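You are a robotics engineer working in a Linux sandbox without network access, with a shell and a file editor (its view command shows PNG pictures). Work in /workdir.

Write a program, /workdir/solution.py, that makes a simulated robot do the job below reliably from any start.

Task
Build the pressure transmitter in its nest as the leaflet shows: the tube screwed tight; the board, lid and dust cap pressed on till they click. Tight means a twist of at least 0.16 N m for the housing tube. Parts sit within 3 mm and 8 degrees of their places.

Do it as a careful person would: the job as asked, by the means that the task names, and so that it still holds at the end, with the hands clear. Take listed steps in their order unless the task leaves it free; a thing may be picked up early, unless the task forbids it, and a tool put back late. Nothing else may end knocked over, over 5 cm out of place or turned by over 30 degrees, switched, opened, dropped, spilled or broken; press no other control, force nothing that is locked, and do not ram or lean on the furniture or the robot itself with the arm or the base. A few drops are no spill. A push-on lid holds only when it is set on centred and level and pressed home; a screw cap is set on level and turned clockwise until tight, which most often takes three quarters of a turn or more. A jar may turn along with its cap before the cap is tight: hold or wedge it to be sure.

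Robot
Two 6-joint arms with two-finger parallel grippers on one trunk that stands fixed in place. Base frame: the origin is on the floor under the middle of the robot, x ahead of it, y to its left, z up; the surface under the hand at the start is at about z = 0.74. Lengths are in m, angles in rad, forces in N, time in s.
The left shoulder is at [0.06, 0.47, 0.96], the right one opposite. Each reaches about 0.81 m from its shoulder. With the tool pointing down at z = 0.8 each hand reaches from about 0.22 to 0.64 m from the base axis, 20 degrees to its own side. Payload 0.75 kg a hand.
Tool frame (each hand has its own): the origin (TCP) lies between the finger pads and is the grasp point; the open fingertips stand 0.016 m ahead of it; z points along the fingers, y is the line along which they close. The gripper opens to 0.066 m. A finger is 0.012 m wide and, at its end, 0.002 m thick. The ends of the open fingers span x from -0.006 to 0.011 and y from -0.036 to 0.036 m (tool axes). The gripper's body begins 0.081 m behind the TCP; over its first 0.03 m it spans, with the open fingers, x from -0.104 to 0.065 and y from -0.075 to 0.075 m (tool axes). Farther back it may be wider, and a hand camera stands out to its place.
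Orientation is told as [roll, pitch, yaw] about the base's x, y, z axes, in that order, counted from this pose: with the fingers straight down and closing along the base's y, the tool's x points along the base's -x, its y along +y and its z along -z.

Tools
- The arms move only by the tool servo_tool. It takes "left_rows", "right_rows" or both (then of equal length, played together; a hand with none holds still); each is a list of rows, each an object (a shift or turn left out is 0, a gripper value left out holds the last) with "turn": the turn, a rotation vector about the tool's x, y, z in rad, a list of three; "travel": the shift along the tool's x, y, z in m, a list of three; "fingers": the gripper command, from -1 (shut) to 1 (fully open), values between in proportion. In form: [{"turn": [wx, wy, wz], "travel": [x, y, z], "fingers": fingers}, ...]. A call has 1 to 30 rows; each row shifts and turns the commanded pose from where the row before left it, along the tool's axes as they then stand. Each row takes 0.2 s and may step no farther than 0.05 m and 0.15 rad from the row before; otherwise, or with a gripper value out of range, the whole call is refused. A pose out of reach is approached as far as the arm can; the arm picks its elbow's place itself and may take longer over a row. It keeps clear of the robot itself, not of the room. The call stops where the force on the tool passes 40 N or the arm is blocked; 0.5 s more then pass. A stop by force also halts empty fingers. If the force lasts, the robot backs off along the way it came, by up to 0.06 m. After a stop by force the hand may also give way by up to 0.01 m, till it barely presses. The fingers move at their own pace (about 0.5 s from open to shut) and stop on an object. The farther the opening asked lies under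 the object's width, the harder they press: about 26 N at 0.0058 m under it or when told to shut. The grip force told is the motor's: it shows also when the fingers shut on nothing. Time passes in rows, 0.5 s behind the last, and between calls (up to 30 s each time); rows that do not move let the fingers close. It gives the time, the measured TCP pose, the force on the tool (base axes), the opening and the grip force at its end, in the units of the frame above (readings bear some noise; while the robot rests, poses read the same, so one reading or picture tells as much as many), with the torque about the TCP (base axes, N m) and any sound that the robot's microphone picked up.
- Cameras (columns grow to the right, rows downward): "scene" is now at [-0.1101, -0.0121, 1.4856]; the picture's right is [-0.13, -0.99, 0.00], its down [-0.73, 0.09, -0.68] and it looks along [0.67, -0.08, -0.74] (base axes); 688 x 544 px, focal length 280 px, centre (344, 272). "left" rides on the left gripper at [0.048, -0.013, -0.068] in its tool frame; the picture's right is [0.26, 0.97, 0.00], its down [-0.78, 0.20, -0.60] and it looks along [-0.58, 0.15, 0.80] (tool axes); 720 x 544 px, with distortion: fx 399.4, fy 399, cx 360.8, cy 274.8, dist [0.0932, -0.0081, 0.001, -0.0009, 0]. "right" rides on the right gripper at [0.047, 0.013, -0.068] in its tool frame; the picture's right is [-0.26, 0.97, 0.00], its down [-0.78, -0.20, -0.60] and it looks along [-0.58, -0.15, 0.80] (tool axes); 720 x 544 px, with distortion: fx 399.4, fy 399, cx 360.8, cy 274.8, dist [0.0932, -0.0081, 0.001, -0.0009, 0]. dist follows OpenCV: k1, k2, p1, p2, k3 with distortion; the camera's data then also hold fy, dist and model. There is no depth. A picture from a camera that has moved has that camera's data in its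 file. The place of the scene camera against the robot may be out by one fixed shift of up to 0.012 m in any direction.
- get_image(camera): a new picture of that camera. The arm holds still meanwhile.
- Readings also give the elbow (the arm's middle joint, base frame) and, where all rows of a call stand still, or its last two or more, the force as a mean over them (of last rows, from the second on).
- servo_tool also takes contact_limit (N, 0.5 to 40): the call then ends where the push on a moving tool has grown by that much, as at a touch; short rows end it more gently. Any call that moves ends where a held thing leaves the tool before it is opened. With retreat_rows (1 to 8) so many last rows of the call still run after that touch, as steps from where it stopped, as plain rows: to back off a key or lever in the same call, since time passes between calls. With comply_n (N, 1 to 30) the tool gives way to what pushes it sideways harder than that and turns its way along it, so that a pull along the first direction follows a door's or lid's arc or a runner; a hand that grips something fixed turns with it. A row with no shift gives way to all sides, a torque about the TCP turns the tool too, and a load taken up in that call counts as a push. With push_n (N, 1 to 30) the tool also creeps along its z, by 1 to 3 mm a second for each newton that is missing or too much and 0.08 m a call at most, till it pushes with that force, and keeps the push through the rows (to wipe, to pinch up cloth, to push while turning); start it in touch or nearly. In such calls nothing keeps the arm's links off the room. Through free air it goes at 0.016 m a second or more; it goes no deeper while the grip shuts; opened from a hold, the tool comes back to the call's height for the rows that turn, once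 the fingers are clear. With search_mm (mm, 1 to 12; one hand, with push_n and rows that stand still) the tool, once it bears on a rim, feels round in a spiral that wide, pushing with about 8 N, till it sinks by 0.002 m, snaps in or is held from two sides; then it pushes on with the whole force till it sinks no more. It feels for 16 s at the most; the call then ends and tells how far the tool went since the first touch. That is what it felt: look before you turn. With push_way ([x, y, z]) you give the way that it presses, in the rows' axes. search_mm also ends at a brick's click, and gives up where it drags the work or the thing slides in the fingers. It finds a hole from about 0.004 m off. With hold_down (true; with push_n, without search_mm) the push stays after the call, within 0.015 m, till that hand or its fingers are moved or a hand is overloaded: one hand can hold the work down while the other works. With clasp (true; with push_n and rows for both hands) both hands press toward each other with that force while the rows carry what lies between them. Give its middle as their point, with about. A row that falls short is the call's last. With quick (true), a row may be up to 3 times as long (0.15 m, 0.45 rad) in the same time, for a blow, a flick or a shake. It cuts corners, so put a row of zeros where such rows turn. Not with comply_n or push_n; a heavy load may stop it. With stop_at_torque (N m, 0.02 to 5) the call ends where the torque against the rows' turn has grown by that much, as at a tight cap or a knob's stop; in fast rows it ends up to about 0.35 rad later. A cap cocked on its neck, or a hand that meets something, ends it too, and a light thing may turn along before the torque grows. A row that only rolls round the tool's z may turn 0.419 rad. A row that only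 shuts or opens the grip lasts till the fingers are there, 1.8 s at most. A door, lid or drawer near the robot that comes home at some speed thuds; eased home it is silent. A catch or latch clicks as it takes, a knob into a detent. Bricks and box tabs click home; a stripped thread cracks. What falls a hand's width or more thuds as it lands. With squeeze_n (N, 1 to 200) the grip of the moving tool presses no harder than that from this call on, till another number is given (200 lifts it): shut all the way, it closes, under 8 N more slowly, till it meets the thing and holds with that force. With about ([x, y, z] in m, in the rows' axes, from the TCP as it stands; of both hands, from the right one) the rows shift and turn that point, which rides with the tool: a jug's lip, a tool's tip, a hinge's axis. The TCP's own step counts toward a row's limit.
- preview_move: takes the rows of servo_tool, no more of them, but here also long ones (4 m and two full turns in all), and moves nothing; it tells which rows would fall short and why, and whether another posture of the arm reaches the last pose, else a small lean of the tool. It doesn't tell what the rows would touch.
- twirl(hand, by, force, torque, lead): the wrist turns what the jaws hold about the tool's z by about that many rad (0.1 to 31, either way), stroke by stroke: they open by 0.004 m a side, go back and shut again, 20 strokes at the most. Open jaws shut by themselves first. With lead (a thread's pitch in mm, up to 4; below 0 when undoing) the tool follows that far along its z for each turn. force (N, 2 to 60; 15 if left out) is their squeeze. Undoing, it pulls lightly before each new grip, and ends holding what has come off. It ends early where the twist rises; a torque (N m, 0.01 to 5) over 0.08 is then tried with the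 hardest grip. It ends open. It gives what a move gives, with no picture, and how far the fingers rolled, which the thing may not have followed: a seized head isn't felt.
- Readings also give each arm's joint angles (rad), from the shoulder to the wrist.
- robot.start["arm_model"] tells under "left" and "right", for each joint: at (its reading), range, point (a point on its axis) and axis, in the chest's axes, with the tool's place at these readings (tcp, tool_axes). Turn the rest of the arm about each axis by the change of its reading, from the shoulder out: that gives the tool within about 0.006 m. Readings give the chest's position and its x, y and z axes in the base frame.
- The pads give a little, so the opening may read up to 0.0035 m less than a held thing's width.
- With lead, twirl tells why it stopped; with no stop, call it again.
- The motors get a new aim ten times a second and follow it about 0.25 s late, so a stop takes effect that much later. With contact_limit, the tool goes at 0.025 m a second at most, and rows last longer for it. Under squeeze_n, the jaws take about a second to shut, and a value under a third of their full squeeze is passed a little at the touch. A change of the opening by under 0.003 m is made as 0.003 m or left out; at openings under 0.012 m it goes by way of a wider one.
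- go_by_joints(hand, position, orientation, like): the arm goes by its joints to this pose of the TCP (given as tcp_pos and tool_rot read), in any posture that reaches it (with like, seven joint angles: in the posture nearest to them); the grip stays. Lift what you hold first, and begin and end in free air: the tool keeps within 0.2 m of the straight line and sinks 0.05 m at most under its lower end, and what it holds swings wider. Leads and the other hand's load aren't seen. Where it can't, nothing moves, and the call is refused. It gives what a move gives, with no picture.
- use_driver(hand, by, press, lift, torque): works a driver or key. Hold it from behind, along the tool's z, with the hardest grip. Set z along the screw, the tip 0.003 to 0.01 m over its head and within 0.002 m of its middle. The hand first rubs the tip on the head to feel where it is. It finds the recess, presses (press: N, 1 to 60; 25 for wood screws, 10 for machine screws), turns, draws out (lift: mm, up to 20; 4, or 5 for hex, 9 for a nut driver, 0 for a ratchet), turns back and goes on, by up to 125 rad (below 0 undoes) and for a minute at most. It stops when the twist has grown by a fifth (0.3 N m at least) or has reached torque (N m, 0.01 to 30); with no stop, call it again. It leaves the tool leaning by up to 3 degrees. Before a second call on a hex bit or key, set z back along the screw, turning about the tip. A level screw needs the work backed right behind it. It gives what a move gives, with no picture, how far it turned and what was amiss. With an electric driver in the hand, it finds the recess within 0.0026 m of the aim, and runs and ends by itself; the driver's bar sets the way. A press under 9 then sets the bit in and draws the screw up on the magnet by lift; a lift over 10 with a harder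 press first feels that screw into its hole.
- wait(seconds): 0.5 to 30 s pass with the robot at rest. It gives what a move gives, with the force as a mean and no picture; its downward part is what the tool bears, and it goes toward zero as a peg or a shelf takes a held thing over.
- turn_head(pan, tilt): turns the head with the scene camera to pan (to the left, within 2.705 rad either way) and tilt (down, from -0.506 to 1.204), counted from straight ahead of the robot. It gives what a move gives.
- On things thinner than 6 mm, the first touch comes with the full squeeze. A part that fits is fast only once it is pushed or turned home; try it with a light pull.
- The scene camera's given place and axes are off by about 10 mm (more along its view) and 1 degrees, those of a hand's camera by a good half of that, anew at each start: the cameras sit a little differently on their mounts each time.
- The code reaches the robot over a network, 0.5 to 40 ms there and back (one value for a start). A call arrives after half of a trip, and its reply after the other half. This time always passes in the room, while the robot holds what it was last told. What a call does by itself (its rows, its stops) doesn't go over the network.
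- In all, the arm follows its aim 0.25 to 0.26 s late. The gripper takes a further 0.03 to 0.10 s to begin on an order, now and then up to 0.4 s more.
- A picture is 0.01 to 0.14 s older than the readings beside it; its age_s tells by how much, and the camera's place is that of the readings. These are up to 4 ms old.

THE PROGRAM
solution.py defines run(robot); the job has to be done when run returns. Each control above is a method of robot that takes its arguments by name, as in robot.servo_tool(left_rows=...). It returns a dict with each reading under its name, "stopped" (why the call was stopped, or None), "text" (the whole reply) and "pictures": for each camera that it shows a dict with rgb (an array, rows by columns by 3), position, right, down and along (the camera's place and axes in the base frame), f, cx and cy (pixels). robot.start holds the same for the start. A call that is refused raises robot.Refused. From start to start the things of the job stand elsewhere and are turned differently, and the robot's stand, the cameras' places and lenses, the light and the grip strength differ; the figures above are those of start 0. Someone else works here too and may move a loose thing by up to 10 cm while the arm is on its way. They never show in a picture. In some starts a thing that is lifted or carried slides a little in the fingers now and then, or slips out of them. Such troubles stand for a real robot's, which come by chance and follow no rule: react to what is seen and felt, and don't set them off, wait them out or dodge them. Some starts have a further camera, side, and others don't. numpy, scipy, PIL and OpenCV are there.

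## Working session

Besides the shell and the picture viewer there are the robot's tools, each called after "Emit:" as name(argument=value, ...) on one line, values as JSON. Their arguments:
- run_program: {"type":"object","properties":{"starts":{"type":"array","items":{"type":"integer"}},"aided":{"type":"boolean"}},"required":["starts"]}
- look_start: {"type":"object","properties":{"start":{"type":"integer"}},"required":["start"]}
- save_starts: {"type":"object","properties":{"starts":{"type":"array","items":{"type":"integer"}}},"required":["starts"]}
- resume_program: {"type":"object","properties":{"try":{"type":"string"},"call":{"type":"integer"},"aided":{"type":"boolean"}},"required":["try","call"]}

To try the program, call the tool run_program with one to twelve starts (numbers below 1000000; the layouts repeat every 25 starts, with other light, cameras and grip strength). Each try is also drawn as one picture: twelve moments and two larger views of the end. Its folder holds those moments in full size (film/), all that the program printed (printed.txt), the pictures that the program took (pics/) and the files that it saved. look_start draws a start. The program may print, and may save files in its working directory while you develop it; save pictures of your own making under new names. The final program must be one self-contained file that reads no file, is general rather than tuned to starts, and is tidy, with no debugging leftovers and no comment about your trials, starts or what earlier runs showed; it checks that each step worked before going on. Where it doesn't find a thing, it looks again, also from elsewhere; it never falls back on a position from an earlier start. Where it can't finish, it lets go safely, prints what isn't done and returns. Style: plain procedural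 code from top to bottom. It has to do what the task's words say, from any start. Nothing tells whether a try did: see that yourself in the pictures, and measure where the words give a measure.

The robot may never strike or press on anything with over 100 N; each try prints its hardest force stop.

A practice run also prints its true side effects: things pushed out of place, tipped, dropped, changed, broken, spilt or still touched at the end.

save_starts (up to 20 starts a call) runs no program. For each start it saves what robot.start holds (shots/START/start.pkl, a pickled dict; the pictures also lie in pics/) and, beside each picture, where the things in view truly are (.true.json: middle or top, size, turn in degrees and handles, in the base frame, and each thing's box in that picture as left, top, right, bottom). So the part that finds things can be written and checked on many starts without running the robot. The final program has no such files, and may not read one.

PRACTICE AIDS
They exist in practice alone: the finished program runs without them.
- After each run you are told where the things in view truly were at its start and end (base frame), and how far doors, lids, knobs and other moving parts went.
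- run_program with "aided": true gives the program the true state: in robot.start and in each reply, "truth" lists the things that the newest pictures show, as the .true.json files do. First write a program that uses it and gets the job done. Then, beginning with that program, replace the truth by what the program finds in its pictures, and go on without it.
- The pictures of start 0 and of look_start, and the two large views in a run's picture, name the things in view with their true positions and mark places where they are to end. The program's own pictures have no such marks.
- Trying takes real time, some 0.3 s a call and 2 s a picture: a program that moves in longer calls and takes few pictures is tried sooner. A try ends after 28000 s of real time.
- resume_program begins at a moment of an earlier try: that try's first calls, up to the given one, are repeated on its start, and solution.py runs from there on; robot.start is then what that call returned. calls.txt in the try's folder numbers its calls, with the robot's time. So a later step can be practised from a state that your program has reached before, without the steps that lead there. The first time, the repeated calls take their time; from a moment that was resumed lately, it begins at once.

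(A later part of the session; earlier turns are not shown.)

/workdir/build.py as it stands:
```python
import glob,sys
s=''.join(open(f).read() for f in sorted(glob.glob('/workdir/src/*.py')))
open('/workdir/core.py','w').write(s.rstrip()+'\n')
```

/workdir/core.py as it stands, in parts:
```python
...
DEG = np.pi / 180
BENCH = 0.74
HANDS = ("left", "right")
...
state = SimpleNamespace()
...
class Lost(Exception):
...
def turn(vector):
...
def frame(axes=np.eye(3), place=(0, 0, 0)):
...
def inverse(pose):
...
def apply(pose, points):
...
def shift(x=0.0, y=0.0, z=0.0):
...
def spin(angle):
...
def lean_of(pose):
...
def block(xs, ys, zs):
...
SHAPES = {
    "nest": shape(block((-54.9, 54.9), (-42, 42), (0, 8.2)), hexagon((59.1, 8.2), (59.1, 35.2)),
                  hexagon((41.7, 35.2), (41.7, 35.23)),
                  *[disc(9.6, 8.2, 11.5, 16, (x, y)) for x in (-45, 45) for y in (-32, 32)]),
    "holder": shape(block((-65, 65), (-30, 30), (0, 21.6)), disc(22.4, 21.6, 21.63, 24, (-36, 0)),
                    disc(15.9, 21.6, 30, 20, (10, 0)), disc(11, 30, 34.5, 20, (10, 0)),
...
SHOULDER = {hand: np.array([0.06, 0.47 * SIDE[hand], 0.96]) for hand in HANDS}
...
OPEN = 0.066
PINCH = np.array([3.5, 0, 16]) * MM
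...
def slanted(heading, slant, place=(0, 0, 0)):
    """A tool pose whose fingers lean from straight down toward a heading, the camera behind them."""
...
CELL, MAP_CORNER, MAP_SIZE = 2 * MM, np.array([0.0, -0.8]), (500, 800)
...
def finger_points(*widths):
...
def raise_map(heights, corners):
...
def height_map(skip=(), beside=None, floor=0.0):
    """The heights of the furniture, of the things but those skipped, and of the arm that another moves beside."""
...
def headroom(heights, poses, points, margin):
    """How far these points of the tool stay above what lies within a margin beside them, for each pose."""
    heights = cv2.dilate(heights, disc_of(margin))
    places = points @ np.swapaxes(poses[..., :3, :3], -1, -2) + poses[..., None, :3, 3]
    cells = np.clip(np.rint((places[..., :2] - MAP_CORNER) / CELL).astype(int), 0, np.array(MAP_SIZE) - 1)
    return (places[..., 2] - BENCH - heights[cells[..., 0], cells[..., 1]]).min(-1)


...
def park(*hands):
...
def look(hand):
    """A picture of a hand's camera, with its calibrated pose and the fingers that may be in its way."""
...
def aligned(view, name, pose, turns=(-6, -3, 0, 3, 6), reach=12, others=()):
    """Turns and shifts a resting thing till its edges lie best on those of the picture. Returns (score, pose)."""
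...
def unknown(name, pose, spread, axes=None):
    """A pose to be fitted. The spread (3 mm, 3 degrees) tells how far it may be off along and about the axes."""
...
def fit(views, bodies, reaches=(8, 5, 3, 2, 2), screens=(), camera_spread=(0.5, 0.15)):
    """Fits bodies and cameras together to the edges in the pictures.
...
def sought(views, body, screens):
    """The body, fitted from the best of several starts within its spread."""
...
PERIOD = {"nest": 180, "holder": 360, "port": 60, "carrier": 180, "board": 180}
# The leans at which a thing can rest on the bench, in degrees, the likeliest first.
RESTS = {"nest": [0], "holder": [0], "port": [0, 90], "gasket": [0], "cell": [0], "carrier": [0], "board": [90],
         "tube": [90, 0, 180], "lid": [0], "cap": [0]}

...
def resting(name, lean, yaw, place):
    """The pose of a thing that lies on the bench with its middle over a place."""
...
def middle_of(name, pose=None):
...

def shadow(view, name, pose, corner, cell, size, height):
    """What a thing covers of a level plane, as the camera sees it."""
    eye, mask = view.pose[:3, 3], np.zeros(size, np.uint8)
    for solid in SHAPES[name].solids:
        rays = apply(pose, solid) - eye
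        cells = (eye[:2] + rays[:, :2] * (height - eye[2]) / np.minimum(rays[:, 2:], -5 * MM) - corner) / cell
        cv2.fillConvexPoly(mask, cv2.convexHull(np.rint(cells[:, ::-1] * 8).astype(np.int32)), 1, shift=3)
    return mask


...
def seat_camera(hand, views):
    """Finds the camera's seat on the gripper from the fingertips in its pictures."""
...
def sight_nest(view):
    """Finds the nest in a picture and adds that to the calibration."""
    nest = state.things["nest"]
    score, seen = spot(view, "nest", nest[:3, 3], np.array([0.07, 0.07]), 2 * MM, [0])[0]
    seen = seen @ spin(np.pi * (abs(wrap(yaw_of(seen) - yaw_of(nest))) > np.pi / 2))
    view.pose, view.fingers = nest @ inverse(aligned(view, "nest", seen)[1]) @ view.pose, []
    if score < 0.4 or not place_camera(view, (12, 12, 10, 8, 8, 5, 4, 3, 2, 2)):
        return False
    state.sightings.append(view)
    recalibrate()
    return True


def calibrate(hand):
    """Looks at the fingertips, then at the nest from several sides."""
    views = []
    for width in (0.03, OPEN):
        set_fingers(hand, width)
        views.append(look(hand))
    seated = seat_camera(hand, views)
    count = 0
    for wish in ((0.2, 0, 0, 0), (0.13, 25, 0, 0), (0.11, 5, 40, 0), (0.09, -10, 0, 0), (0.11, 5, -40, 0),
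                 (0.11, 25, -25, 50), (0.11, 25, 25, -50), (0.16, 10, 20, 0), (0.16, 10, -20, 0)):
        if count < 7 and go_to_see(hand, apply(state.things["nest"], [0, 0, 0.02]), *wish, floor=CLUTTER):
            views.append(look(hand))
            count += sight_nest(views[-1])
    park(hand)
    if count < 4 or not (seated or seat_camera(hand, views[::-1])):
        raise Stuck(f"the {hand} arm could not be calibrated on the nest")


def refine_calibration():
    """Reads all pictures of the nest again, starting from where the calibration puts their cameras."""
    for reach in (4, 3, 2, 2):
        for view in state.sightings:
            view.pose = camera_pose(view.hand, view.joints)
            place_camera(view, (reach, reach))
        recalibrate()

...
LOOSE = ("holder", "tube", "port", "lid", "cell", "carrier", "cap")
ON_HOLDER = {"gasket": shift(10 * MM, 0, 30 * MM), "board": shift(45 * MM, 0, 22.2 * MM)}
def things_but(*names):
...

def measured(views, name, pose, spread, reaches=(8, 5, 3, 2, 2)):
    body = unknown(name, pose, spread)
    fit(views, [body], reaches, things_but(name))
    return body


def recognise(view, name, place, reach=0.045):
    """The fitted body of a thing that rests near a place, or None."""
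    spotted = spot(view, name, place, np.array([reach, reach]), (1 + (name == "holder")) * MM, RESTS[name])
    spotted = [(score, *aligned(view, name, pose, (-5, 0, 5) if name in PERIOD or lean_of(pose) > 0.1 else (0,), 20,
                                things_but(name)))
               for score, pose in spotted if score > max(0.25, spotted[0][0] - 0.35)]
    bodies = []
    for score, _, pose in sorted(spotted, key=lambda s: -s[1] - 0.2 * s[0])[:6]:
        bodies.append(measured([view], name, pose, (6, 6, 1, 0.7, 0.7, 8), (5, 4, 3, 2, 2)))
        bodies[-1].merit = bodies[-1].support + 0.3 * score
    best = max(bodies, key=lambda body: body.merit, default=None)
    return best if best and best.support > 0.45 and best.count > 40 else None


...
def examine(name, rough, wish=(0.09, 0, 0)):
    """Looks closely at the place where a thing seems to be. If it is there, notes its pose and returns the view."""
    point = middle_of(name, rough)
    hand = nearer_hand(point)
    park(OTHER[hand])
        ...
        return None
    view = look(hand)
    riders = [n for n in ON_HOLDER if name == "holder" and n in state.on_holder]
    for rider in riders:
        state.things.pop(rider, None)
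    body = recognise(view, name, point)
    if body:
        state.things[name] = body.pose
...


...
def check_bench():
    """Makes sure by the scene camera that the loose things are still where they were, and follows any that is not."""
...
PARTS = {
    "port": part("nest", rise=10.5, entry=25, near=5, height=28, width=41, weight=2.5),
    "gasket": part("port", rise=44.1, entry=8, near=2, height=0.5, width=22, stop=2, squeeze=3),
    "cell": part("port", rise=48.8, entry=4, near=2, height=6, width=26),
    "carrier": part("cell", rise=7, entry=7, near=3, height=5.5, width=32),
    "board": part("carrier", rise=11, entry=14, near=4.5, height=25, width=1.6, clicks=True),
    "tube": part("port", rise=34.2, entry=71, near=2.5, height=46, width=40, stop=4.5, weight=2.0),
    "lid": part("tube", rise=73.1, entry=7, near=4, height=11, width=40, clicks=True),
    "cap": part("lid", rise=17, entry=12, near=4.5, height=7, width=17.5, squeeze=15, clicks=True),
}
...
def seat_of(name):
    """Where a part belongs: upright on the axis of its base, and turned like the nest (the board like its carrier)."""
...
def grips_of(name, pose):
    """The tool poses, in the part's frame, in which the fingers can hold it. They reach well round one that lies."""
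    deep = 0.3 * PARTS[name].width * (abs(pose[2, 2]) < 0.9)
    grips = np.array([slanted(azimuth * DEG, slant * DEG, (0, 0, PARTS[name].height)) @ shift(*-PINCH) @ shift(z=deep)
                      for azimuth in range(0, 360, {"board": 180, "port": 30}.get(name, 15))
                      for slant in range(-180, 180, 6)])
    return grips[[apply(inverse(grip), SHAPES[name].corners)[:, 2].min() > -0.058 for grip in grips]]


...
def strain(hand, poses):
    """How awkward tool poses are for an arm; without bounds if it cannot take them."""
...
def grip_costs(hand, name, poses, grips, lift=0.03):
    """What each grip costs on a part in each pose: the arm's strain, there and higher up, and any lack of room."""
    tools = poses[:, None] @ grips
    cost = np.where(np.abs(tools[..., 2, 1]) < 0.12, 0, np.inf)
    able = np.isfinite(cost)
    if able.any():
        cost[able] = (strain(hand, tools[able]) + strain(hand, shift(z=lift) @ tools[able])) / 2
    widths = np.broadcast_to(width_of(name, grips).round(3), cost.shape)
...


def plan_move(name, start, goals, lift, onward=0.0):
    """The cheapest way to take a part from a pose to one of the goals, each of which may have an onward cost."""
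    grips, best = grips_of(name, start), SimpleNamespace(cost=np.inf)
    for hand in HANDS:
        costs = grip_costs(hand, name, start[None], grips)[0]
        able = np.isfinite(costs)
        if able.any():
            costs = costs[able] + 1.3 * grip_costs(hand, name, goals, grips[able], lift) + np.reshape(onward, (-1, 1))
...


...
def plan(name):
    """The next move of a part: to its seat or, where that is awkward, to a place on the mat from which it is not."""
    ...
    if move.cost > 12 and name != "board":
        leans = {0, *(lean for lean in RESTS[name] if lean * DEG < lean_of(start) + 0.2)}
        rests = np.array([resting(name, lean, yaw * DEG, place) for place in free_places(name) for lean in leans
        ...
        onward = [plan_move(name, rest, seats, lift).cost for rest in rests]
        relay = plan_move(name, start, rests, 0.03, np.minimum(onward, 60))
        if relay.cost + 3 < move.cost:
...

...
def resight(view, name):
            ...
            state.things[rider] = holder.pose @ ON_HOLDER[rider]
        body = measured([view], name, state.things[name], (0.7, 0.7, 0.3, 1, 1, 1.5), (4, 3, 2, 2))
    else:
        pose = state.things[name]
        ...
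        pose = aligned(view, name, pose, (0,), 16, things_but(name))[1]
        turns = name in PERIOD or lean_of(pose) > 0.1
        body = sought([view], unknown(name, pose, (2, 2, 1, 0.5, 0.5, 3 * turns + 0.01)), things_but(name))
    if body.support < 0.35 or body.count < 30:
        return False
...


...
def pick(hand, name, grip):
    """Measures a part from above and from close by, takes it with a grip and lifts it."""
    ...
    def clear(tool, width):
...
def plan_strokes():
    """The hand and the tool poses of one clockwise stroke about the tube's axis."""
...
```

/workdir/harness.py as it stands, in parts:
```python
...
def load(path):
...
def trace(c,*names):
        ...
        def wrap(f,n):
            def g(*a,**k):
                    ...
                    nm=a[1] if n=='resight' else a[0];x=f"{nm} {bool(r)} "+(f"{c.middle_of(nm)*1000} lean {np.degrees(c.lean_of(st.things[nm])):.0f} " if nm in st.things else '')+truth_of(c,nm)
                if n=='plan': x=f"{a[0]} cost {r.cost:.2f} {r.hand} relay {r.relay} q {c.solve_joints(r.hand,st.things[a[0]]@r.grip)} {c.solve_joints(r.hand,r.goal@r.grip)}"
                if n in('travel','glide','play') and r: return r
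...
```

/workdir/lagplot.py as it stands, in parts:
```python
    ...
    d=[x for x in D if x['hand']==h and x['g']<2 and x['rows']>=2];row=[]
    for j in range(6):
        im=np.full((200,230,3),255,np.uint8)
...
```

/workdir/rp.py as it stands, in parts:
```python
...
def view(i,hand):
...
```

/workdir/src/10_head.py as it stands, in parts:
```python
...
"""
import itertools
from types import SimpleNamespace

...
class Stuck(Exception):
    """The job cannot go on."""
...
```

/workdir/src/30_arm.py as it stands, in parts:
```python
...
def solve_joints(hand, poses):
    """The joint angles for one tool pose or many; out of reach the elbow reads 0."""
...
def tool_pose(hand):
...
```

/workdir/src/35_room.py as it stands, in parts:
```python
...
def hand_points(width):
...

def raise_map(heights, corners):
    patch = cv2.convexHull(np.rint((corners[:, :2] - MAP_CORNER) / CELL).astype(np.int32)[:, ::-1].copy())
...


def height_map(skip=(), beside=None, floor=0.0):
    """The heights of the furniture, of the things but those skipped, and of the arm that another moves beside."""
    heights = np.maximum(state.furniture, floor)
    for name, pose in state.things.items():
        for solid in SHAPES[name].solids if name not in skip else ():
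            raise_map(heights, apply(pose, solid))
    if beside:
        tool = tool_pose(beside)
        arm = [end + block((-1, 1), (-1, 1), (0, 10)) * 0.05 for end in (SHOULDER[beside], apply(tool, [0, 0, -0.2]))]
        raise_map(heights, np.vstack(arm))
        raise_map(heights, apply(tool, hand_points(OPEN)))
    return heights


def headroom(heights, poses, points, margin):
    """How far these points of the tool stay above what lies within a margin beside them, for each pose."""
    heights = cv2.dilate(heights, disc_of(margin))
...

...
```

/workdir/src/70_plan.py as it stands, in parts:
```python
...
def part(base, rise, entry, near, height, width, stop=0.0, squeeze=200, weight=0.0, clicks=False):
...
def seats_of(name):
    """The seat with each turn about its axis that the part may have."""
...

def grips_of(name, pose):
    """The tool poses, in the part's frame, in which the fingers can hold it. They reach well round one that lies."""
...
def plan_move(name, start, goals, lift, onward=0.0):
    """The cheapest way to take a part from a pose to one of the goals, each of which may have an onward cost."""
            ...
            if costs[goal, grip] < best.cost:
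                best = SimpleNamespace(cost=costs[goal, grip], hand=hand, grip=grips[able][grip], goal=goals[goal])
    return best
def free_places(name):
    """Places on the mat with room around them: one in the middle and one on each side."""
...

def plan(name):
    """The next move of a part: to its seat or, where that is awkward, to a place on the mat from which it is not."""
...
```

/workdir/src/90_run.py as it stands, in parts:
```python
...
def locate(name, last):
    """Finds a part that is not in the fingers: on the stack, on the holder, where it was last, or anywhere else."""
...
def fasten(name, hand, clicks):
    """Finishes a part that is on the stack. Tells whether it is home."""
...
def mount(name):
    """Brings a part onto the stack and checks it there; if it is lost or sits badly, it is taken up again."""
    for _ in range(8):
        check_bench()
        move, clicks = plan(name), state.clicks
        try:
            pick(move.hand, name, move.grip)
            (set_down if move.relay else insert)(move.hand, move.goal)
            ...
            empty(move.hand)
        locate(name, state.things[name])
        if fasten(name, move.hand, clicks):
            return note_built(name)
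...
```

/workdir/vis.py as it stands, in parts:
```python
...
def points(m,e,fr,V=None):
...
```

View /workdir/v/a.png

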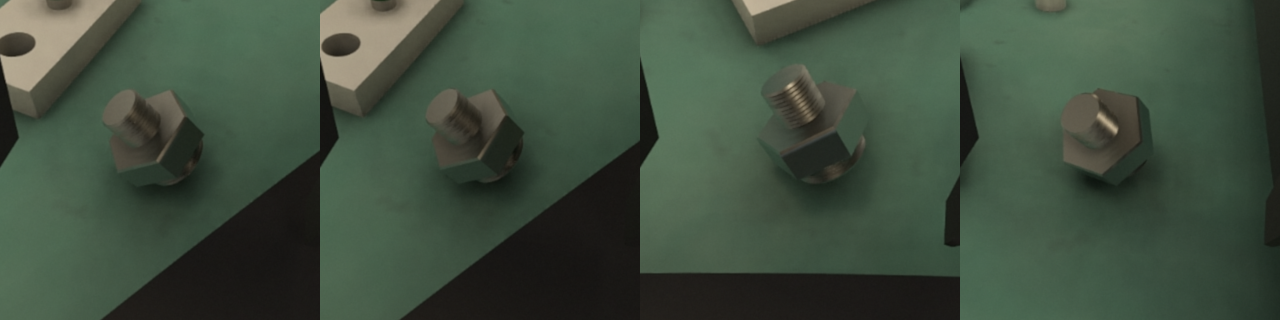

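```bash
cd /workdir && python3 - <<'EOF'
def sub(p,*pairs):
    s=open(p).read()
    for a,b in zip(pairs[::2],pairs[1::2]):
        assert a in s,(p,a)
        s=s.replace(a,b)
    open(p,'w').write(s)
open('ed.py','w').write('''def sub(p,*pairs):
    p='/workdir/'+p;s=open(p).read()
    for a,b in zip(pairs[::2],pairs[1::2]):
        assert a in s,(p,a)
        s=s.replace(a,b)
    open(p,'w').write(s)
''')
sub('src/45_colour.py','''"port": [0, 90], "gasket": [0], "cell": [0], "carrier": [0], "board": [90],
         "tube": [90, 0, 180], "lid": [0], "cap": [0]}''','''"port": [0, 90, 143], "gasket": [0], "cell": [0], "carrier": [0],
         "board": [90], "tube": [90.6, 0, 180], "lid": [0], "cap": [0]}''',
'''def shadow(view''','''def leaning(pose):
    return abs(pose[2, 2]) < 0.95


def shadow(view''')
sub('src/50_calib.py','''    state.sightings.append(view)
''','''    del view.masks, view.slopes
    state.sightings.append(view)
''','''            views.append(look(hand))
            count += sight_nest(views[-1])
    park(hand)
    if count < 4 or not (seated or seat_camera(hand, views[::-1])):''','''            view = look(hand)
            seated = seated or seat_camera(hand, [view] + views)
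            count += sight_nest(view)
    park(hand)
    if count < 4 or not seated:''')
sub('src/60_find.py','''def measured(views, name, pose, spread, reaches=(8, 5, 3, 2, 2)):
    body = unknown(name, pose, spread)
    fit(views, [body], reaches, things_but(name))
    return body
''','''def at_rest(name, pose, slide, swivel):
    """The unknown pose of a resting thing. It may slide and swivel, and roll about its axis if it leans."""
    axes = frame(turn([0, 0, np.arctan2(pose[1, 2], pose[0, 2])]), middle_of(name, pose))
    rolls, turns = leaning(pose) and name in PERIOD, leaning(pose) or name in PERIOD
    return unknown(name, pose, (slide, slide, 1, swivel if rolls else 0.6, 0.6, swivel if turns else 0.01), axes)
''','''    spotted = [(score, *aligned(view, name, pose, (-5, 0, 5) if name in PERIOD or lean_of(pose) > 0.1 else (0,), 20,
                                things_but(name)))
               for score, pose in spotted if score > max(0.25, spotted[0][0] - 0.35)]
    bodies = []
    for score, _, pose in sorted(spotted, key=lambda s: -s[1] - 0.2 * s[0])[:6]:
        bodies.append(measured([view], name, pose, (6, 6, 1, 0.7, 0.7, 8), (5, 4, 3, 2, 2)))
        bodies[-1].merit = bodies[-1].support + 0.3 * score
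''','''    guesses, bodies = [], []
    for score, pose in [pair for pair in spotted[:20] if pair[0] > max(0.25, spotted[0][0] - 0.35)]:
        turns = (-5, 0, 5) if name in PERIOD or leaning(pose) else (0,)
        rolls = np.array([-1, 0, 1]) * PERIOD[name] / 3 if name in ("port", "carrier") and leaning(pose) else (0,)
        guesses += [(score, *aligned(view, name, pose @ spin(roll * DEG), turns, 20, things_but(name)))
                    for roll in rolls]
    for score, _, pose in sorted(guesses, key=lambda guess: -guess[1] - 0.2 * guess[0])[:8]:
        bodies.append(at_rest(name, pose, 6, 8))
        fit([view], bodies[-1:], (5, 4, 3, 2, 2), things_but(name))
        bodies[-1].merit = bodies[-1].support + 0.3 * score
''')
sub('src/80_handle.py','''        body = measured([view], name, state.things[name], (0.7, 0.7, 0.3, 1, 1, 1.5), (4, 3, 2, 2))
''','''        body = unknown(name, state.things[name], (0.7, 0.7, 0.3, 1, 1, 1.5))
        fit([view], [body], (4, 3, 2, 2), things_but(name))
''','''        turns = name in PERIOD or lean_of(pose) > 0.1
        body = sought([view], unknown(name, pose, (2, 2, 1, 0.5, 0.5, 3 * turns + 0.01)), things_but(name))
''','''        body = sought([view], at_rest(name, pose, 2, 3), things_but(name))
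''')
sub('src/90_run.py','''    refine_calibration()
''','''    refine_calibration()
    state.sightings.clear()
''')
sub('src/70_plan.py','''    """The tool poses, in the part's frame, in which the fingers can hold it. They reach well round one that lies."""
    deep = 0.3 * PARTS[name].width * (abs(pose[2, 2]) < 0.9)
    grips = np.array([slanted(azimuth * DEG, slant * DEG, (0, 0, PARTS[name].height)) @ shift(*-PINCH) @ shift(z=deep)
                      for azimuth in range(0, 360, {"board": 180, "port": 30}.get(name, 15))
                      for slant in range(-180, 180, 6)])
    return grips[[apply(inverse(grip), SHAPES[name].corners)[:, 2].min() > -0.058 for grip in grips]]
''','''    """The tool poses, in the part's frame, in which the fingers can hold it, and what each costs.

    The fingers should reach well round a part that lies.
    """
    grips, costs = [], []
    for azimuth, slant, (depth, cost) in itertools.product(
            range(0, 360, {"board": 180, "port": 30}.get(name, 15)), range(-180, 180, 6),
            ((0.3, 0), (0.15, 3)) if leaning(pose) else ((0, 0),)):
        grip = (slanted(azimuth * DEG, slant * DEG, (0, 0, PARTS[name].height)) @ shift(*-PINCH)
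                @ shift(z=depth * PARTS[name].width))
        if apply(inverse(grip), SHAPES[name].corners)[:, 2].min() > -0.058:
            grips.append(grip)
            costs.append(cost)
    return np.array(grips), np.array(costs)
''','''    cost = np.where(np.abs(tools[..., 2, 1]) < 0.12, 0, np.inf)
    able = np.isfinite(cost)
    if able.any():
        cost[able] = (strain''','''    cost = np.where((np.abs(tools[..., 2, 1]) < 0.55) & (tools[..., 2, 2] < 0), (tools[..., 2, 1] / 0.2) ** 2, np.inf)
    able = np.isfinite(cost)
    if able.any():
        cost[able] += (strain''','''    grips, best = grips_of(name, start), SimpleNamespace(cost=np.inf)
    for hand in HANDS:
        costs = grip_costs(hand, name, start[None], grips)[0]
        able = np.isfinite(costs)
        if able.any():''','''    (grips, own_costs), best = grips_of(name, start), SimpleNamespace(cost=np.inf)
    for hand in HANDS:
        costs = own_costs + grip_costs(hand, name, start[None], grips)[0]
        able = np.isfinite(costs)
        if able.any():''','''        leans = {0, *(lean for lean in RESTS[name] if lean * DEG < lean_of(start) + 0.2)}''','''        leans = {0, *(lean for lean in RESTS[name] if abs(lean - 90) < 5 and lean_of(start) > 0.5)}''',
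'''np.minimum(onward, 60))''','''np.minimum(onward, [25 + 12 * lean_of(rest) for rest in rests]))''',
'''height=6, width=26''','''height=5, width=26''','''height=5.5, width=32''','''height=4.5, width=32''','''height=11, width=40''','''height=10.5, width=40''','''height=7, width=17.5''','''height=6, width=17.5''')
sub('src/35_room.py','''    places = points @ np.swapaxes(poses[..., :3, :3], -1, -2) + poses[..., None, :3, 3]
''','''    poses, points = poses.astype(np.float32), points.astype(np.float32)
    places = points @ np.swapaxes(poses[..., :3, :3], -1, -2) + poses[..., None, :3, 3]
''','''    cells = np.clip(np.rint((places[..., :2] - MAP_CORNER) / CELL).astype(int), 0, np.array(MAP_SIZE) - 1)
    return (places[..., 2] - BENCH - heights[cells[..., 0], cells[..., 1]]).min(-1)''','''    rows, columns = (np.clip((places[..., i] - float(MAP_CORNER[i])) / CELL + 0.5, 0, MAP_SIZE[i] - 1).astype(np.int16)
                     for i in (0, 1))
    return (places[..., 2] - BENCH - heights[rows, columns]).min(-1)''')
EOF
python3 build.py; cat > t3.py <<'EOF'
import os;os.environ['OPENBLAS_NUM_THREADS']='1'
import core as c, harness as H, numpy as np, json, glob, time, sys, resource
from core import state,DEG
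nests=json.load(open('nests.json'))
def world(s):
    T={}
    for f in glob.glob(f'shots/{s}/pics/*.true.json'):
        j=json.load(open(f));j=j['things'] if isinstance(j,dict) else j
        for t in j: T[H.NAMES.get(t['name'])]=t
    vars(state).update(things={},built=[],held={},errors={h:np.zeros(18) for h in c.HANDS},furniture=np.zeros(c.MAP_SIZE,np.float32),on_holder=set(c.ON_HOLDER))
    state.things['nest']=c.resting('nest',0,-np.pi/2,np.array(nests[str(s)]))
    for n in c.LOOSE:
        if n in T: state.things[n]=c.resting(n,90.6 if n=='tube' else T[n]['tilt'],T[n]['yaw']*DEG,np.array(T[n]['centre']))
    for n in c.ON_HOLDER:
        if 'holder' in state.things: state.things[n]=state.things['holder']@c.ON_HOLDER[n]
    if 'leaflet' in T:
        t=T['leaflet'];p=c.shift(*t['centre'][:2])@c.spin(t['yaw']*DEG)
        for d,h in ((-.05,.08),(-.02,.16),(0,.27)): c.raise_map(state.furniture,c.apply(p,c.block((-.19,.19),(d,.08),(c.BENCH,c.BENCH+h))))
def go(name):
    out=name
    for k in range(4):
        try: m=c.plan(name)
        except c.Stuck: return out+' NOGRIP'
        t=state.things[name]@m.grip
        out+=f" {m.hand[0]}{m.cost:.0f}"+(f"[tilt {np.degrees(np.arcsin(t[2,1])):.0f}]" if abs(t[2,1])>.1 else '')+(f">relay{np.degrees(c.lean_of(m.goal)):.0f}" if m.relay else '')
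        state.things[name]=m.goal
        if not m.relay: return out
    return out+' LOOP'
if __name__=='__main__':
  for s in map(int,sys.argv[1:]):
    world(s);t=time.time();out=[]
    for name in c.PARTS:
        if name in state.things: out.append(go(name))
        state.things[name]=c.seat_of(name);state.built.append(name)
    try: h,p=c.plan_strokes();out.append(f'screw {h[0]} {len(p)}')
    except c.Stuck: out.append('NOSCREW')
    print(s,' | '.join(out),f'{time.time()-t:.0f}s {resource.getrusage(0).ru_maxrss//1024}MB',flush=True)
EOF
(python3 t3.py $(seq 0 2 24) > /tmp/a.txt &  python3 t3.py $(seq 1 2 23) > /tmp/b.txt; wait); sort -n /tmp/a.txt /tmp/b.txt
```

```text
0 port l2 | gasket l3 | cell l2 | carrier l2 | board l3 | tube r9 | lid r2 | cap r2 | screw l 19 2s 129MB
1 port l3 | gasket l3 | cell l2 | carrier r2 | board l3 | tube r10 | lid r1 | cap r1 | screw r 19 1s 136MB
2 port l1 | gasket l8 | cell l1 | carrier NOGRIP | board l2 | tube NOGRIP | lid r11 | cap l2 | screw l 25 20s 157MB
3 port l1>relay0 r0 | gasket r2 | cell l7 | carrier l5 | board r1 | tube r10>relay91 l9 | lid r1 | cap r0 | screw r 25 24s 179MB
4 port l6 | gasket l3 | cell l2 | carrier l3 | board l7 | tube r13[tilt 15] | lid r9 | cap r9 | screw l 19 14s 157MB
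5 port l2 | gasket l3 | cell l0 | carrier l0 | board l2 | tube r12 | lid r3 | cap r5 | screw l 25 2s 179MB
6 port l1 | gasket l2 | cell l0 | carrier l2 | board l2 | tube r11>relay91 r10 | lid r4 | cap l1 | screw l 25 16s 157MB
7 port l13 | gasket l7 | cell l6 | carrier l5 | board r7 | tube r25[tilt 15]>relay91 r9 | lid r3 | cap l6 | screw r 13 20s 179MB
8 port l49>relay90 r15>relay0 l3 | gasket l3 | cell l1 | carrier l4 | board l3 | tube r15[tilt 15] | lid NOGRIP | cap r3 | screw l 19 47s 157MB
9 port l0 | gasket l2 | cell l1 | carrier l0 | board l1 | tube l11>relay91 l10 | lid l4 | cap l9 | screw l 29 17s 195MB
10 port l1 | gasket l2 | cell l1 | carrier l13 | board l3 | tube r11 | lid l1 | cap l8 | screw l 19 8s 157MB
11 port l1 | gasket l2 | cell l1 | carrier l2 | board l2 | tube r9 | lid l1 | cap r3 | screw l 19 1s 195MB
12 port l9 | gasket l6 | cell l3 | carrier r1 | board r6 | tube r18[tilt 15]>relay91 l9 | lid r0 | cap r0 | screw r 25 17s 181MB
13 port r2 | gasket l4 | cell l2 | carrier l3 | board l5 | tube l10 | lid r2 | cap r6 | screw r 19 1s 195MB
14 port l2 | gasket l20 | cell l2 | carrier r13 | board l4 | tube l24[tilt -15]>relay91 r9 | lid l5 | cap l2 | screw l 19 22s 181MB
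15 port l1 | gasket l2 | cell l1 | carrier r1 | board l2 | tube r10 | lid l1 | cap r2 | screw l 19 1s 195MB
16 port r1 | gasket r5 | cell l3 | carrier l4 | board r2 | tube r10 | lid r0 | cap r1 | screw r 29 1s 181MB
17 port l7 | gasket l4 | cell r1 | carrier r1 | board l5 | tube r11 | lid r1 | cap r5 | screw r 25 2s 195MB
18 port r8 | gasket l5 | cell r0 | carrier l5 | board l9 | tube NOGRIP | lid r1 | cap r2 | screw r 25 15s 181MB
19 port r1 | gasket r8 | cell l3>relay0 r0 | carrier l6>relay0 r0 | board r4 | tube r10>relay91 r10 | lid r0 | cap r0 | screw r 29 32s 208MB
20 port l21>relay0 r8 | gasket l4 | cell r3 | carrier l4 | board l7 | tube r11 | lid r2 | cap r3 | screw r 19 11s 181MB
21 port l1 | gasket l2 | cell r11 | carrier l1 | board l2 | tube r12>relay91 r9 | lid r3 | cap r3 | screw l 19 17s 208MB
22 port l8 | gasket l4 | cell l2 | carrier l4 | board l6 | tube r9>relay91 r8 | lid r4 | cap l4 | screw l 19 15s 181MB
23 port l1 | gasket l2 | cell r2 | carrier l1 | board l3 | tube r10 | lid l1 | cap r3 | screw l 19 1s 208MB
24 port l0 | gasket l2 | cell l1 | carrier l3 | board l1 | tube r10>relay91 r8 | lid l3 | cap l2 | screw l 29 17s 194MB
```

```bash
cd /workdir && cat > t4.py <<'EOF'
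from t3 import *
import cv2
ims=[]
for s,name in ((2,'carrier'),(2,'tube'),(8,'lid'),(18,'tube')):
    world(s)
    for n in c.PARTS:
        if n==name: break
        state.things[n]=c.seat_of(n);state.built.append(n)
    print(s,name,c.middle_of(name).round(3),'nest',c.middle_of('nest').round(3))
    g,_=c.grips_of(name,state.things[name]);t=state.things[name]@g
    for h in c.HANDS:
        ok=(abs(t[:,2,1])<.55)&(t[:,2,2]<0);ok[ok]=np.isfinite(c.strain(h,t[ok]))
        if not ok.any(): print('  ',h,'unreachable');continue
        w=c.PARTS[name].width
        f=c.headroom(c.height_map((name,*state.built)),t[ok],c.finger_points(w,w+c.GAP),.002);b=c.headroom(c.height_map((name,)),t[ok],c.BODY_POINTS,.008)
        print('  ',h,ok.sum(),'fingers ok',(f>.0003).sum(),'body ok',(b>.005).sum(),'both',((f>.0003)&(b>.005)).sum())
    m=c.height_map();im=cv2.applyColorMap(np.clip(m*1500,0,255).astype(np.uint8),cv2.COLORMAP_JET)[150:420,270:540][::-1,::-1];ims.append(im)
cv2.imwrite('v/a.png',np.hstack(ims))
EOF
python3 t4.py; python3 - <<'EOF'
import cv2,numpy as np,glob
ims=[cv2.resize(cv2.imread(glob.glob(f'/workdir/shots/{s}/pics/*scene.png')[0])[140:360,200:470],None,fx=4/3,fy=4/3,interpolation=cv2.INTER_CUBIC) for s in (2,8,18)]
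a=cv2.imread('/workdir/v/a.png');cv2.imwrite('/workdir/v/a.png',np.vstack([a,np.hstack(ims)]))
EOF
```

```text
2 carrier [0.56 0.08 0.75] nest [0.51 0.11 0.76]
   left 108 fingers ok 0 body ok 31 both 0
   right unreachable
2 tube [ 0.56 -0.    0.76] nest [0.51 0.11 0.76]
   left 49 fingers ok 38 body ok 0 both 0
   right 18 fingers ok 0 body ok 18 both 0
8 lid [0.53 0.01 0.75] nest [0.47 0.01 0.76]
   left 80 fingers ok 2 body ok 6 both 0
   right 55 fingers ok 0 body ok 3 both 0
18 tube [ 0.55 -0.03  0.76] nest [ 0.46 -0.06  0.76]
   left unreachable
   right 86 fingers ok 51 body ok 0 both 0
```

View /workdir/v/a.png

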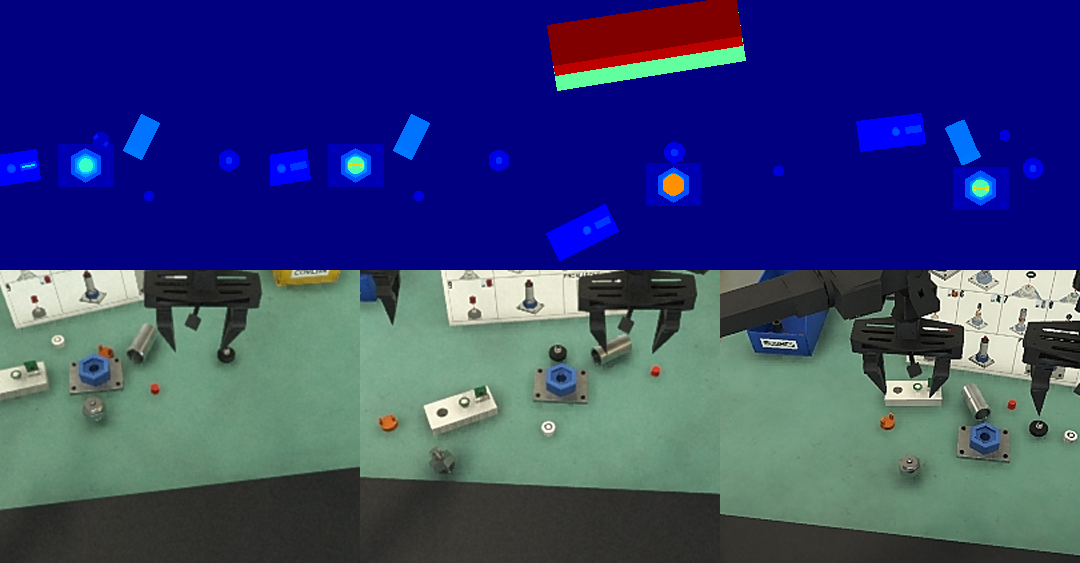

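```bash
cd /workdir && python3 - <<'EOF'
from ed import sub
sub('src/10_head.py','import itertools\n','import contextlib\nimport functools\nimport itertools\n')
s=open('src/35_room.py').read()
a=s.index('def raise_map');b=s.index('def headroom')
s=s[:a]+'''def height_map(skip=(), beside=None, floor=0.0):
    """The heights of the furniture, of the things but those skipped, and of the arm that another moves beside."""
    solids = [apply(pose, solid) for name, pose in state.things.items() if name not in skip
              for solid in SHAPES[name].solids]
    if beside:
        tool = tool_pose(beside)
        arm = [end + block((-1, 1), (-1, 1), (0, 10)) * 0.05 for end in (SHOULDER[beside], apply(tool, [0, 0, -0.2]))]
        solids += [np.vstack(arm), apply(tool, hand_points(OPEN))]
    heights = np.zeros(MAP_SIZE, np.float32)
    for corners in sorted(solids, key=lambda corners: corners[:, 2].max()):
        cells = np.rint((corners[:, :2] - MAP_CORNER) / CELL).astype(np.int32)
        cv2.fillConvexPoly(heights, cv2.convexHull(cells[:, ::-1].copy()), corners[:, 2].max() - BENCH)
    return np.maximum(np.maximum(heights, state.furniture), floor)


'''+s[b:]
open('src/35_room.py','w').write(s)
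sub('src/70_plan.py','def grips_of(name, pose):','@functools.cache\ndef grips_of(name, lying):','if leaning(pose) else ((0, 0),)','if lying else ((0, 0),)',
'grips_of(name, start), SimpleNamespace(cost=np.inf)','grips_of(name, leaning(start)), SimpleNamespace(cost=np.inf)',
'''                best = SimpleNamespace(cost=costs[goal, grip], hand=hand, grip=grips[able][grip], goal=goals[goal])''',
'''                best = SimpleNamespace(cost=costs[goal, grip], name=name, hand=hand, grip=grips[able][grip],
                                       goal=goals[goal], relay=goals[goal, 2, 3] != seat_height(name))''')
s=open('src/70_plan.py').read()
s=s.replace(', relay=goals[goal, 2, 3] != seat_height(name))',', relay=False)')
a=s.index('def plan(name)')
s=s[:a]+'''@contextlib.contextmanager
def foreseen(name):
    """For a while, takes the parts before this one to stand in the nest already."""
    things, built = state.things, state.built
    state.things, state.built = dict(things), list(PARTS)[:list(PARTS).index(name)]
    for earlier in state.built[len(built):]:
        state.things[earlier] = seat_of(earlier)
    yield
    state.things, state.built = things, built


def plan_seating(name, start):
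    return plan_move(name, start, seats_of(name), PARTS[name].entry + 0.014)


def plan_relay(name):
    """The best move of a part to a free place on the mat, counting what it will cost to seat it from there."""
    start = state.things[name]
    leans = {0, *(lean for lean in RESTS[name] if abs(lean - 90) < 5 and leaning(start) or lean_of(start) > 2)}
    rests = np.array([resting(name, lean, yaw * DEG, place) for place in free_places(name)
                      for lean in leans if lean < 95 for yaw in range(0, 360, 30)])
    with foreseen(name):
        onward = [min(plan_seating(name, rest).cost, 25 + 12 * lean_of(rest)) for rest in rests]
    move = plan_move(name, start, rests, 0.03, onward)
    move.relay = True
    return move


def hemmed_in(name):
    """Whether the stack will have grown in the way of nearly every grip on a part when its turn comes."""
    def count():
        grips = grips_of(name, leaning(state.things[name]))[0]
        return sum((grip_costs(hand, name, state.things[name][None], grips) < 20).sum() for hand in HANDS)

    now = count()
    with foreseen(name):
        return count() < min(8, now / 2)


def plan(name):
    """The next move toward seating a part.

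    It goes to its seat or, where that is awkward, to a better place on the mat. Later parts that the stack would hem
    in, and any that leave no room for the fingers, are set aside first.
    """
    later = [other for other in list(PARTS)[list(PARTS).index(name) + 1:] if other in LOOSE]
    for other in later:
        if other not in state.set_aside and hemmed_in(other) and np.isfinite((move := plan_relay(other)).cost):
            return move
    move = plan_seating(name, state.things[name])
    if move.cost > 12 and name != "board" and (relay := plan_relay(name)).cost + 3 < move.cost:
        move = relay
    for other in sorted(later, key=lambda other: np.linalg.norm(middle_of(other) - middle_of(name))):
        if np.isinf(move.cost) and np.linalg.norm(middle_of(other) - middle_of(name)) < 0.12:
            move = plan_relay(other)
    if np.isinf(move.cost):
        raise Stuck(f"no grip was found on the {name}")
    return move
'''
s=s.replace('''    leans = {0, *(lean for lean in RESTS[name] if abs(lean - 90) < 5 and leaning(start) or lean_of(start) > 2)}
    rests = np.array([resting(name, lean, yaw * DEG, place) for place in free_places(name)
                      for lean in leans if lean < 95 for yaw in range(0, 360, 30)])''','''    leans = {0, *(lean for lean in RESTS[name] if abs(lean - 90) < 5 and lean_of(start) > 0.5)}
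    rests = np.array([resting(name, lean, yaw * DEG, place) for place in free_places(name) for lean in leans
                      for yaw in range(0, 360, 30)])''')
s=s.replace("other not in state.set_aside and hemmed_in(other)","hemmed_in(other)")
open('src/70_plan.py','w').write(s)
sub('src/90_run.py','''    for _ in range(8):
        check_bench()''','''    for _ in range(12):
        check_bench()''','pick(move.hand, name, move.grip)','pick(move.hand, move.name, move.grip)','''        locate(name, state.things[name])
        if fasten(name, move.hand, clicks):''','''        locate(move.name, state.things[move.name])
        if move.name == name and fasten(name, move.hand, clicks):''')
sub('harness.py','''x=f"{a[0]} cost {r.cost:.2f} {r.hand} relay {r.relay} q {c.solve_joints(r.hand,st.things[a[0]]@r.grip)}''','''x=f"{r.name} cost {r.cost:.2f} {r.hand} relay {r.relay} q {c.solve_joints(r.hand,st.things[r.name]@r.grip)}''')
sub('t3.py','''c.raise_map(state.furniture,c.apply(p,c.block((-.19,.19),(d,.08),(c.BENCH,c.BENCH+h))))''','''c.cv2.fillConvexPoly(state.furniture,c.cv2.convexHull(((c.apply(p,c.block((-.19,.19),(d,.08),(0,)))[:,:2]-c.MAP_CORNER)/c.CELL).astype(np.int32)[:,::-1].copy()),h)''',
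'''        t=state.things[name]@m.grip
        out+=f" {m.hand[0]}''','''        t=state.things[m.name]@m.grip
        out+=f" {m.name*(m.name!=name)}:{m.hand[0]}''','state.things[name]=m.goal','state.things[m.name]=m.goal','range(4)','range(6)',
'''        if n in T: state.things[n]''','''        T.setdefault(n,dict(tilt=0,yaw=0,centre=[.35,.4 if n in('port','cell') else -.4,0]))
        if n in T: state.things[n]''')
EOF
python3 build.py; (python3 t3.py $(seq 0 2 24) > /tmp/a.txt &  python3 t3.py $(seq 1 2 23) > /tmp/b.txt; wait); sort -n /tmp/a.txt /tmp/b.txt
```

```text
0 port :l2 | gasket :l3 | cell :l2 | carrier :l2 | board :l3 | tube :r9 | lid :r2 | cap :r2 | screw l 19 2s 131MB
1 port :l3 | gasket :l3 | cell :l2 | carrier :r2 | board :l3 | tube :r10 | lid :r1 | cap :r1 | screw r 19 2s 137MB
2 port tube:l21>relay91 :l1 | gasket :l8 | cell :l1 | carrier NOGRIP | board :l2 | tube :l10 | lid :r11 | cap :l2 | screw l 25 11s 160MB
3 port :l1>relay0 :r0 | gasket :r2 | cell :l7 | carrier :l5 | board :r1 | tube :r10>relay91 :l9 | lid :r1 | cap :r0 | screw r 25 13s 183MB
4 port :l6 | gasket :l3 | cell :l2 | carrier :l3 | board :l7 | tube :r13[tilt 15] | lid :r9 | cap :r9 | screw l 19 5s 160MB
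5 port :l2 | gasket :l3 | cell :l0 | carrier :l0 | board :l2 | tube :r12 | lid :r3 | cap :r5 | screw l 25 1s 183MB
6 port :l1 | gasket :l2 | cell :l0 | carrier :l2 | board :l2 | tube :r11>relay91 :r10 | lid :r4 | cap :l1 | screw l 25 8s 160MB
7 port :l13 | gasket :l7 | cell :l6 | carrier :l5 | board :r7 | tube :r25[tilt 15]>relay91 :r9 | lid :r3 | cap :l6 | screw r 13 7s 183MB
8 port lid:l10>relay0 :l49>relay90 :r15>relay0 :l2 | gasket :l3 | cell :l1 | carrier :l4 | board :l3 | tube :r15[tilt 15] | lid :l2 | cap :r3 | screw l 19 15s 160MB
9 port :l0 | gasket :l2 | cell :l1 | carrier :l0 | board :l1 | tube :l11>relay91 :l10 | lid :l4 | cap :l9 | screw l 29 6s 200MB
10 port carrier:l5>relay0 :l1 | gasket :l2 | cell :l1 | carrier :l1 | board :l3 | tube :r11 | lid :l1 | cap :l8 | screw l 19 3s 160MB
11 port :l1 | gasket :l2 | cell :l1 | carrier :l2 | board :l2 | tube :r9 | lid :l1 | cap :r3 | screw l 19 1s 200MB
12 port :l9 | gasket :l6 | cell :l3 | carrier :r1 | board :r6 | tube :r18[tilt 15]>relay91 :l9 | lid :r0 | cap :r0 | screw r 25 8s 185MB
13 port :r2 | gasket :l4 | cell :l2 | carrier :l3 | board :l5 | tube :l10 | lid :r2 | cap :r6 | screw r 19 1s 200MB
14 port tube:l19>relay91 :l2 | gasket :l20 | cell :l2 | carrier :r13 | board :l4 | tube :r8 | lid :l5 | cap :l2 | screw l 19 7s 185MB
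15 port :l1 | gasket :l2 | cell :l1 | carrier :r1 | board :l2 | tube :r10 | lid :l1 | cap :r2 | screw l 19 2s 200MB
16 port :r1 | gasket :r5 | cell :l3 | carrier :l4 | board :r2 | tube :r10 | lid :r0 | cap :r1 | screw r 29 1s 185MB
17 port :l7 | gasket :l4 | cell :r1 | carrier :r1 | board :l5 | tube :r11 | lid :r1 | cap :r5 | screw r 25 2s 200MB
18 port tube:r17>relay91 :r8 | gasket :l5 | cell :r0 | carrier :l5 | board :l9 | tube :l10 | lid :r1 | cap :r2 | screw r 25 6s 185MB
19 port :r1 | gasket :r8 | cell :l3>relay0 :r0 | carrier :l6>relay0 :r0 | board :r4 | tube :r10>relay91 :r10 | lid :r0 | cap :r0 | screw r 29 14s 209MB
20 port :l21>relay0 :r8 | gasket :l4 | cell :r3 | carrier :l4 | board :l7 | tube :r11 | lid :r2 | cap :r3 | screw r 19 3s 185MB
21 port :l1 | gasket :l2 | cell :r11 | carrier :l1 | board :l2 | tube :r12>relay91 :r9 | lid :r3 | cap :r3 | screw l 19 6s 209MB
22 port cap:l11>relay0 :l8 | gasket :l4 | cell :l2 | carrier :l4 | board :l6 | tube :r9>relay91 :r8 | lid :r4 | cap :l3 | screw l 19 8s 185MB
23 port :l1 | gasket :l2 | cell :r2 | carrier :l1 | board :l3 | tube :r10 | lid :l1 | cap :r3 | screw l 19 1s 209MB
24 port :l0 | gasket :l2 | cell :l1 | carrier :l3 | board :l1 | tube :r10>relay91 :r8 | lid :l3 | cap :l2 | screw l 29 8s 199MB
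```

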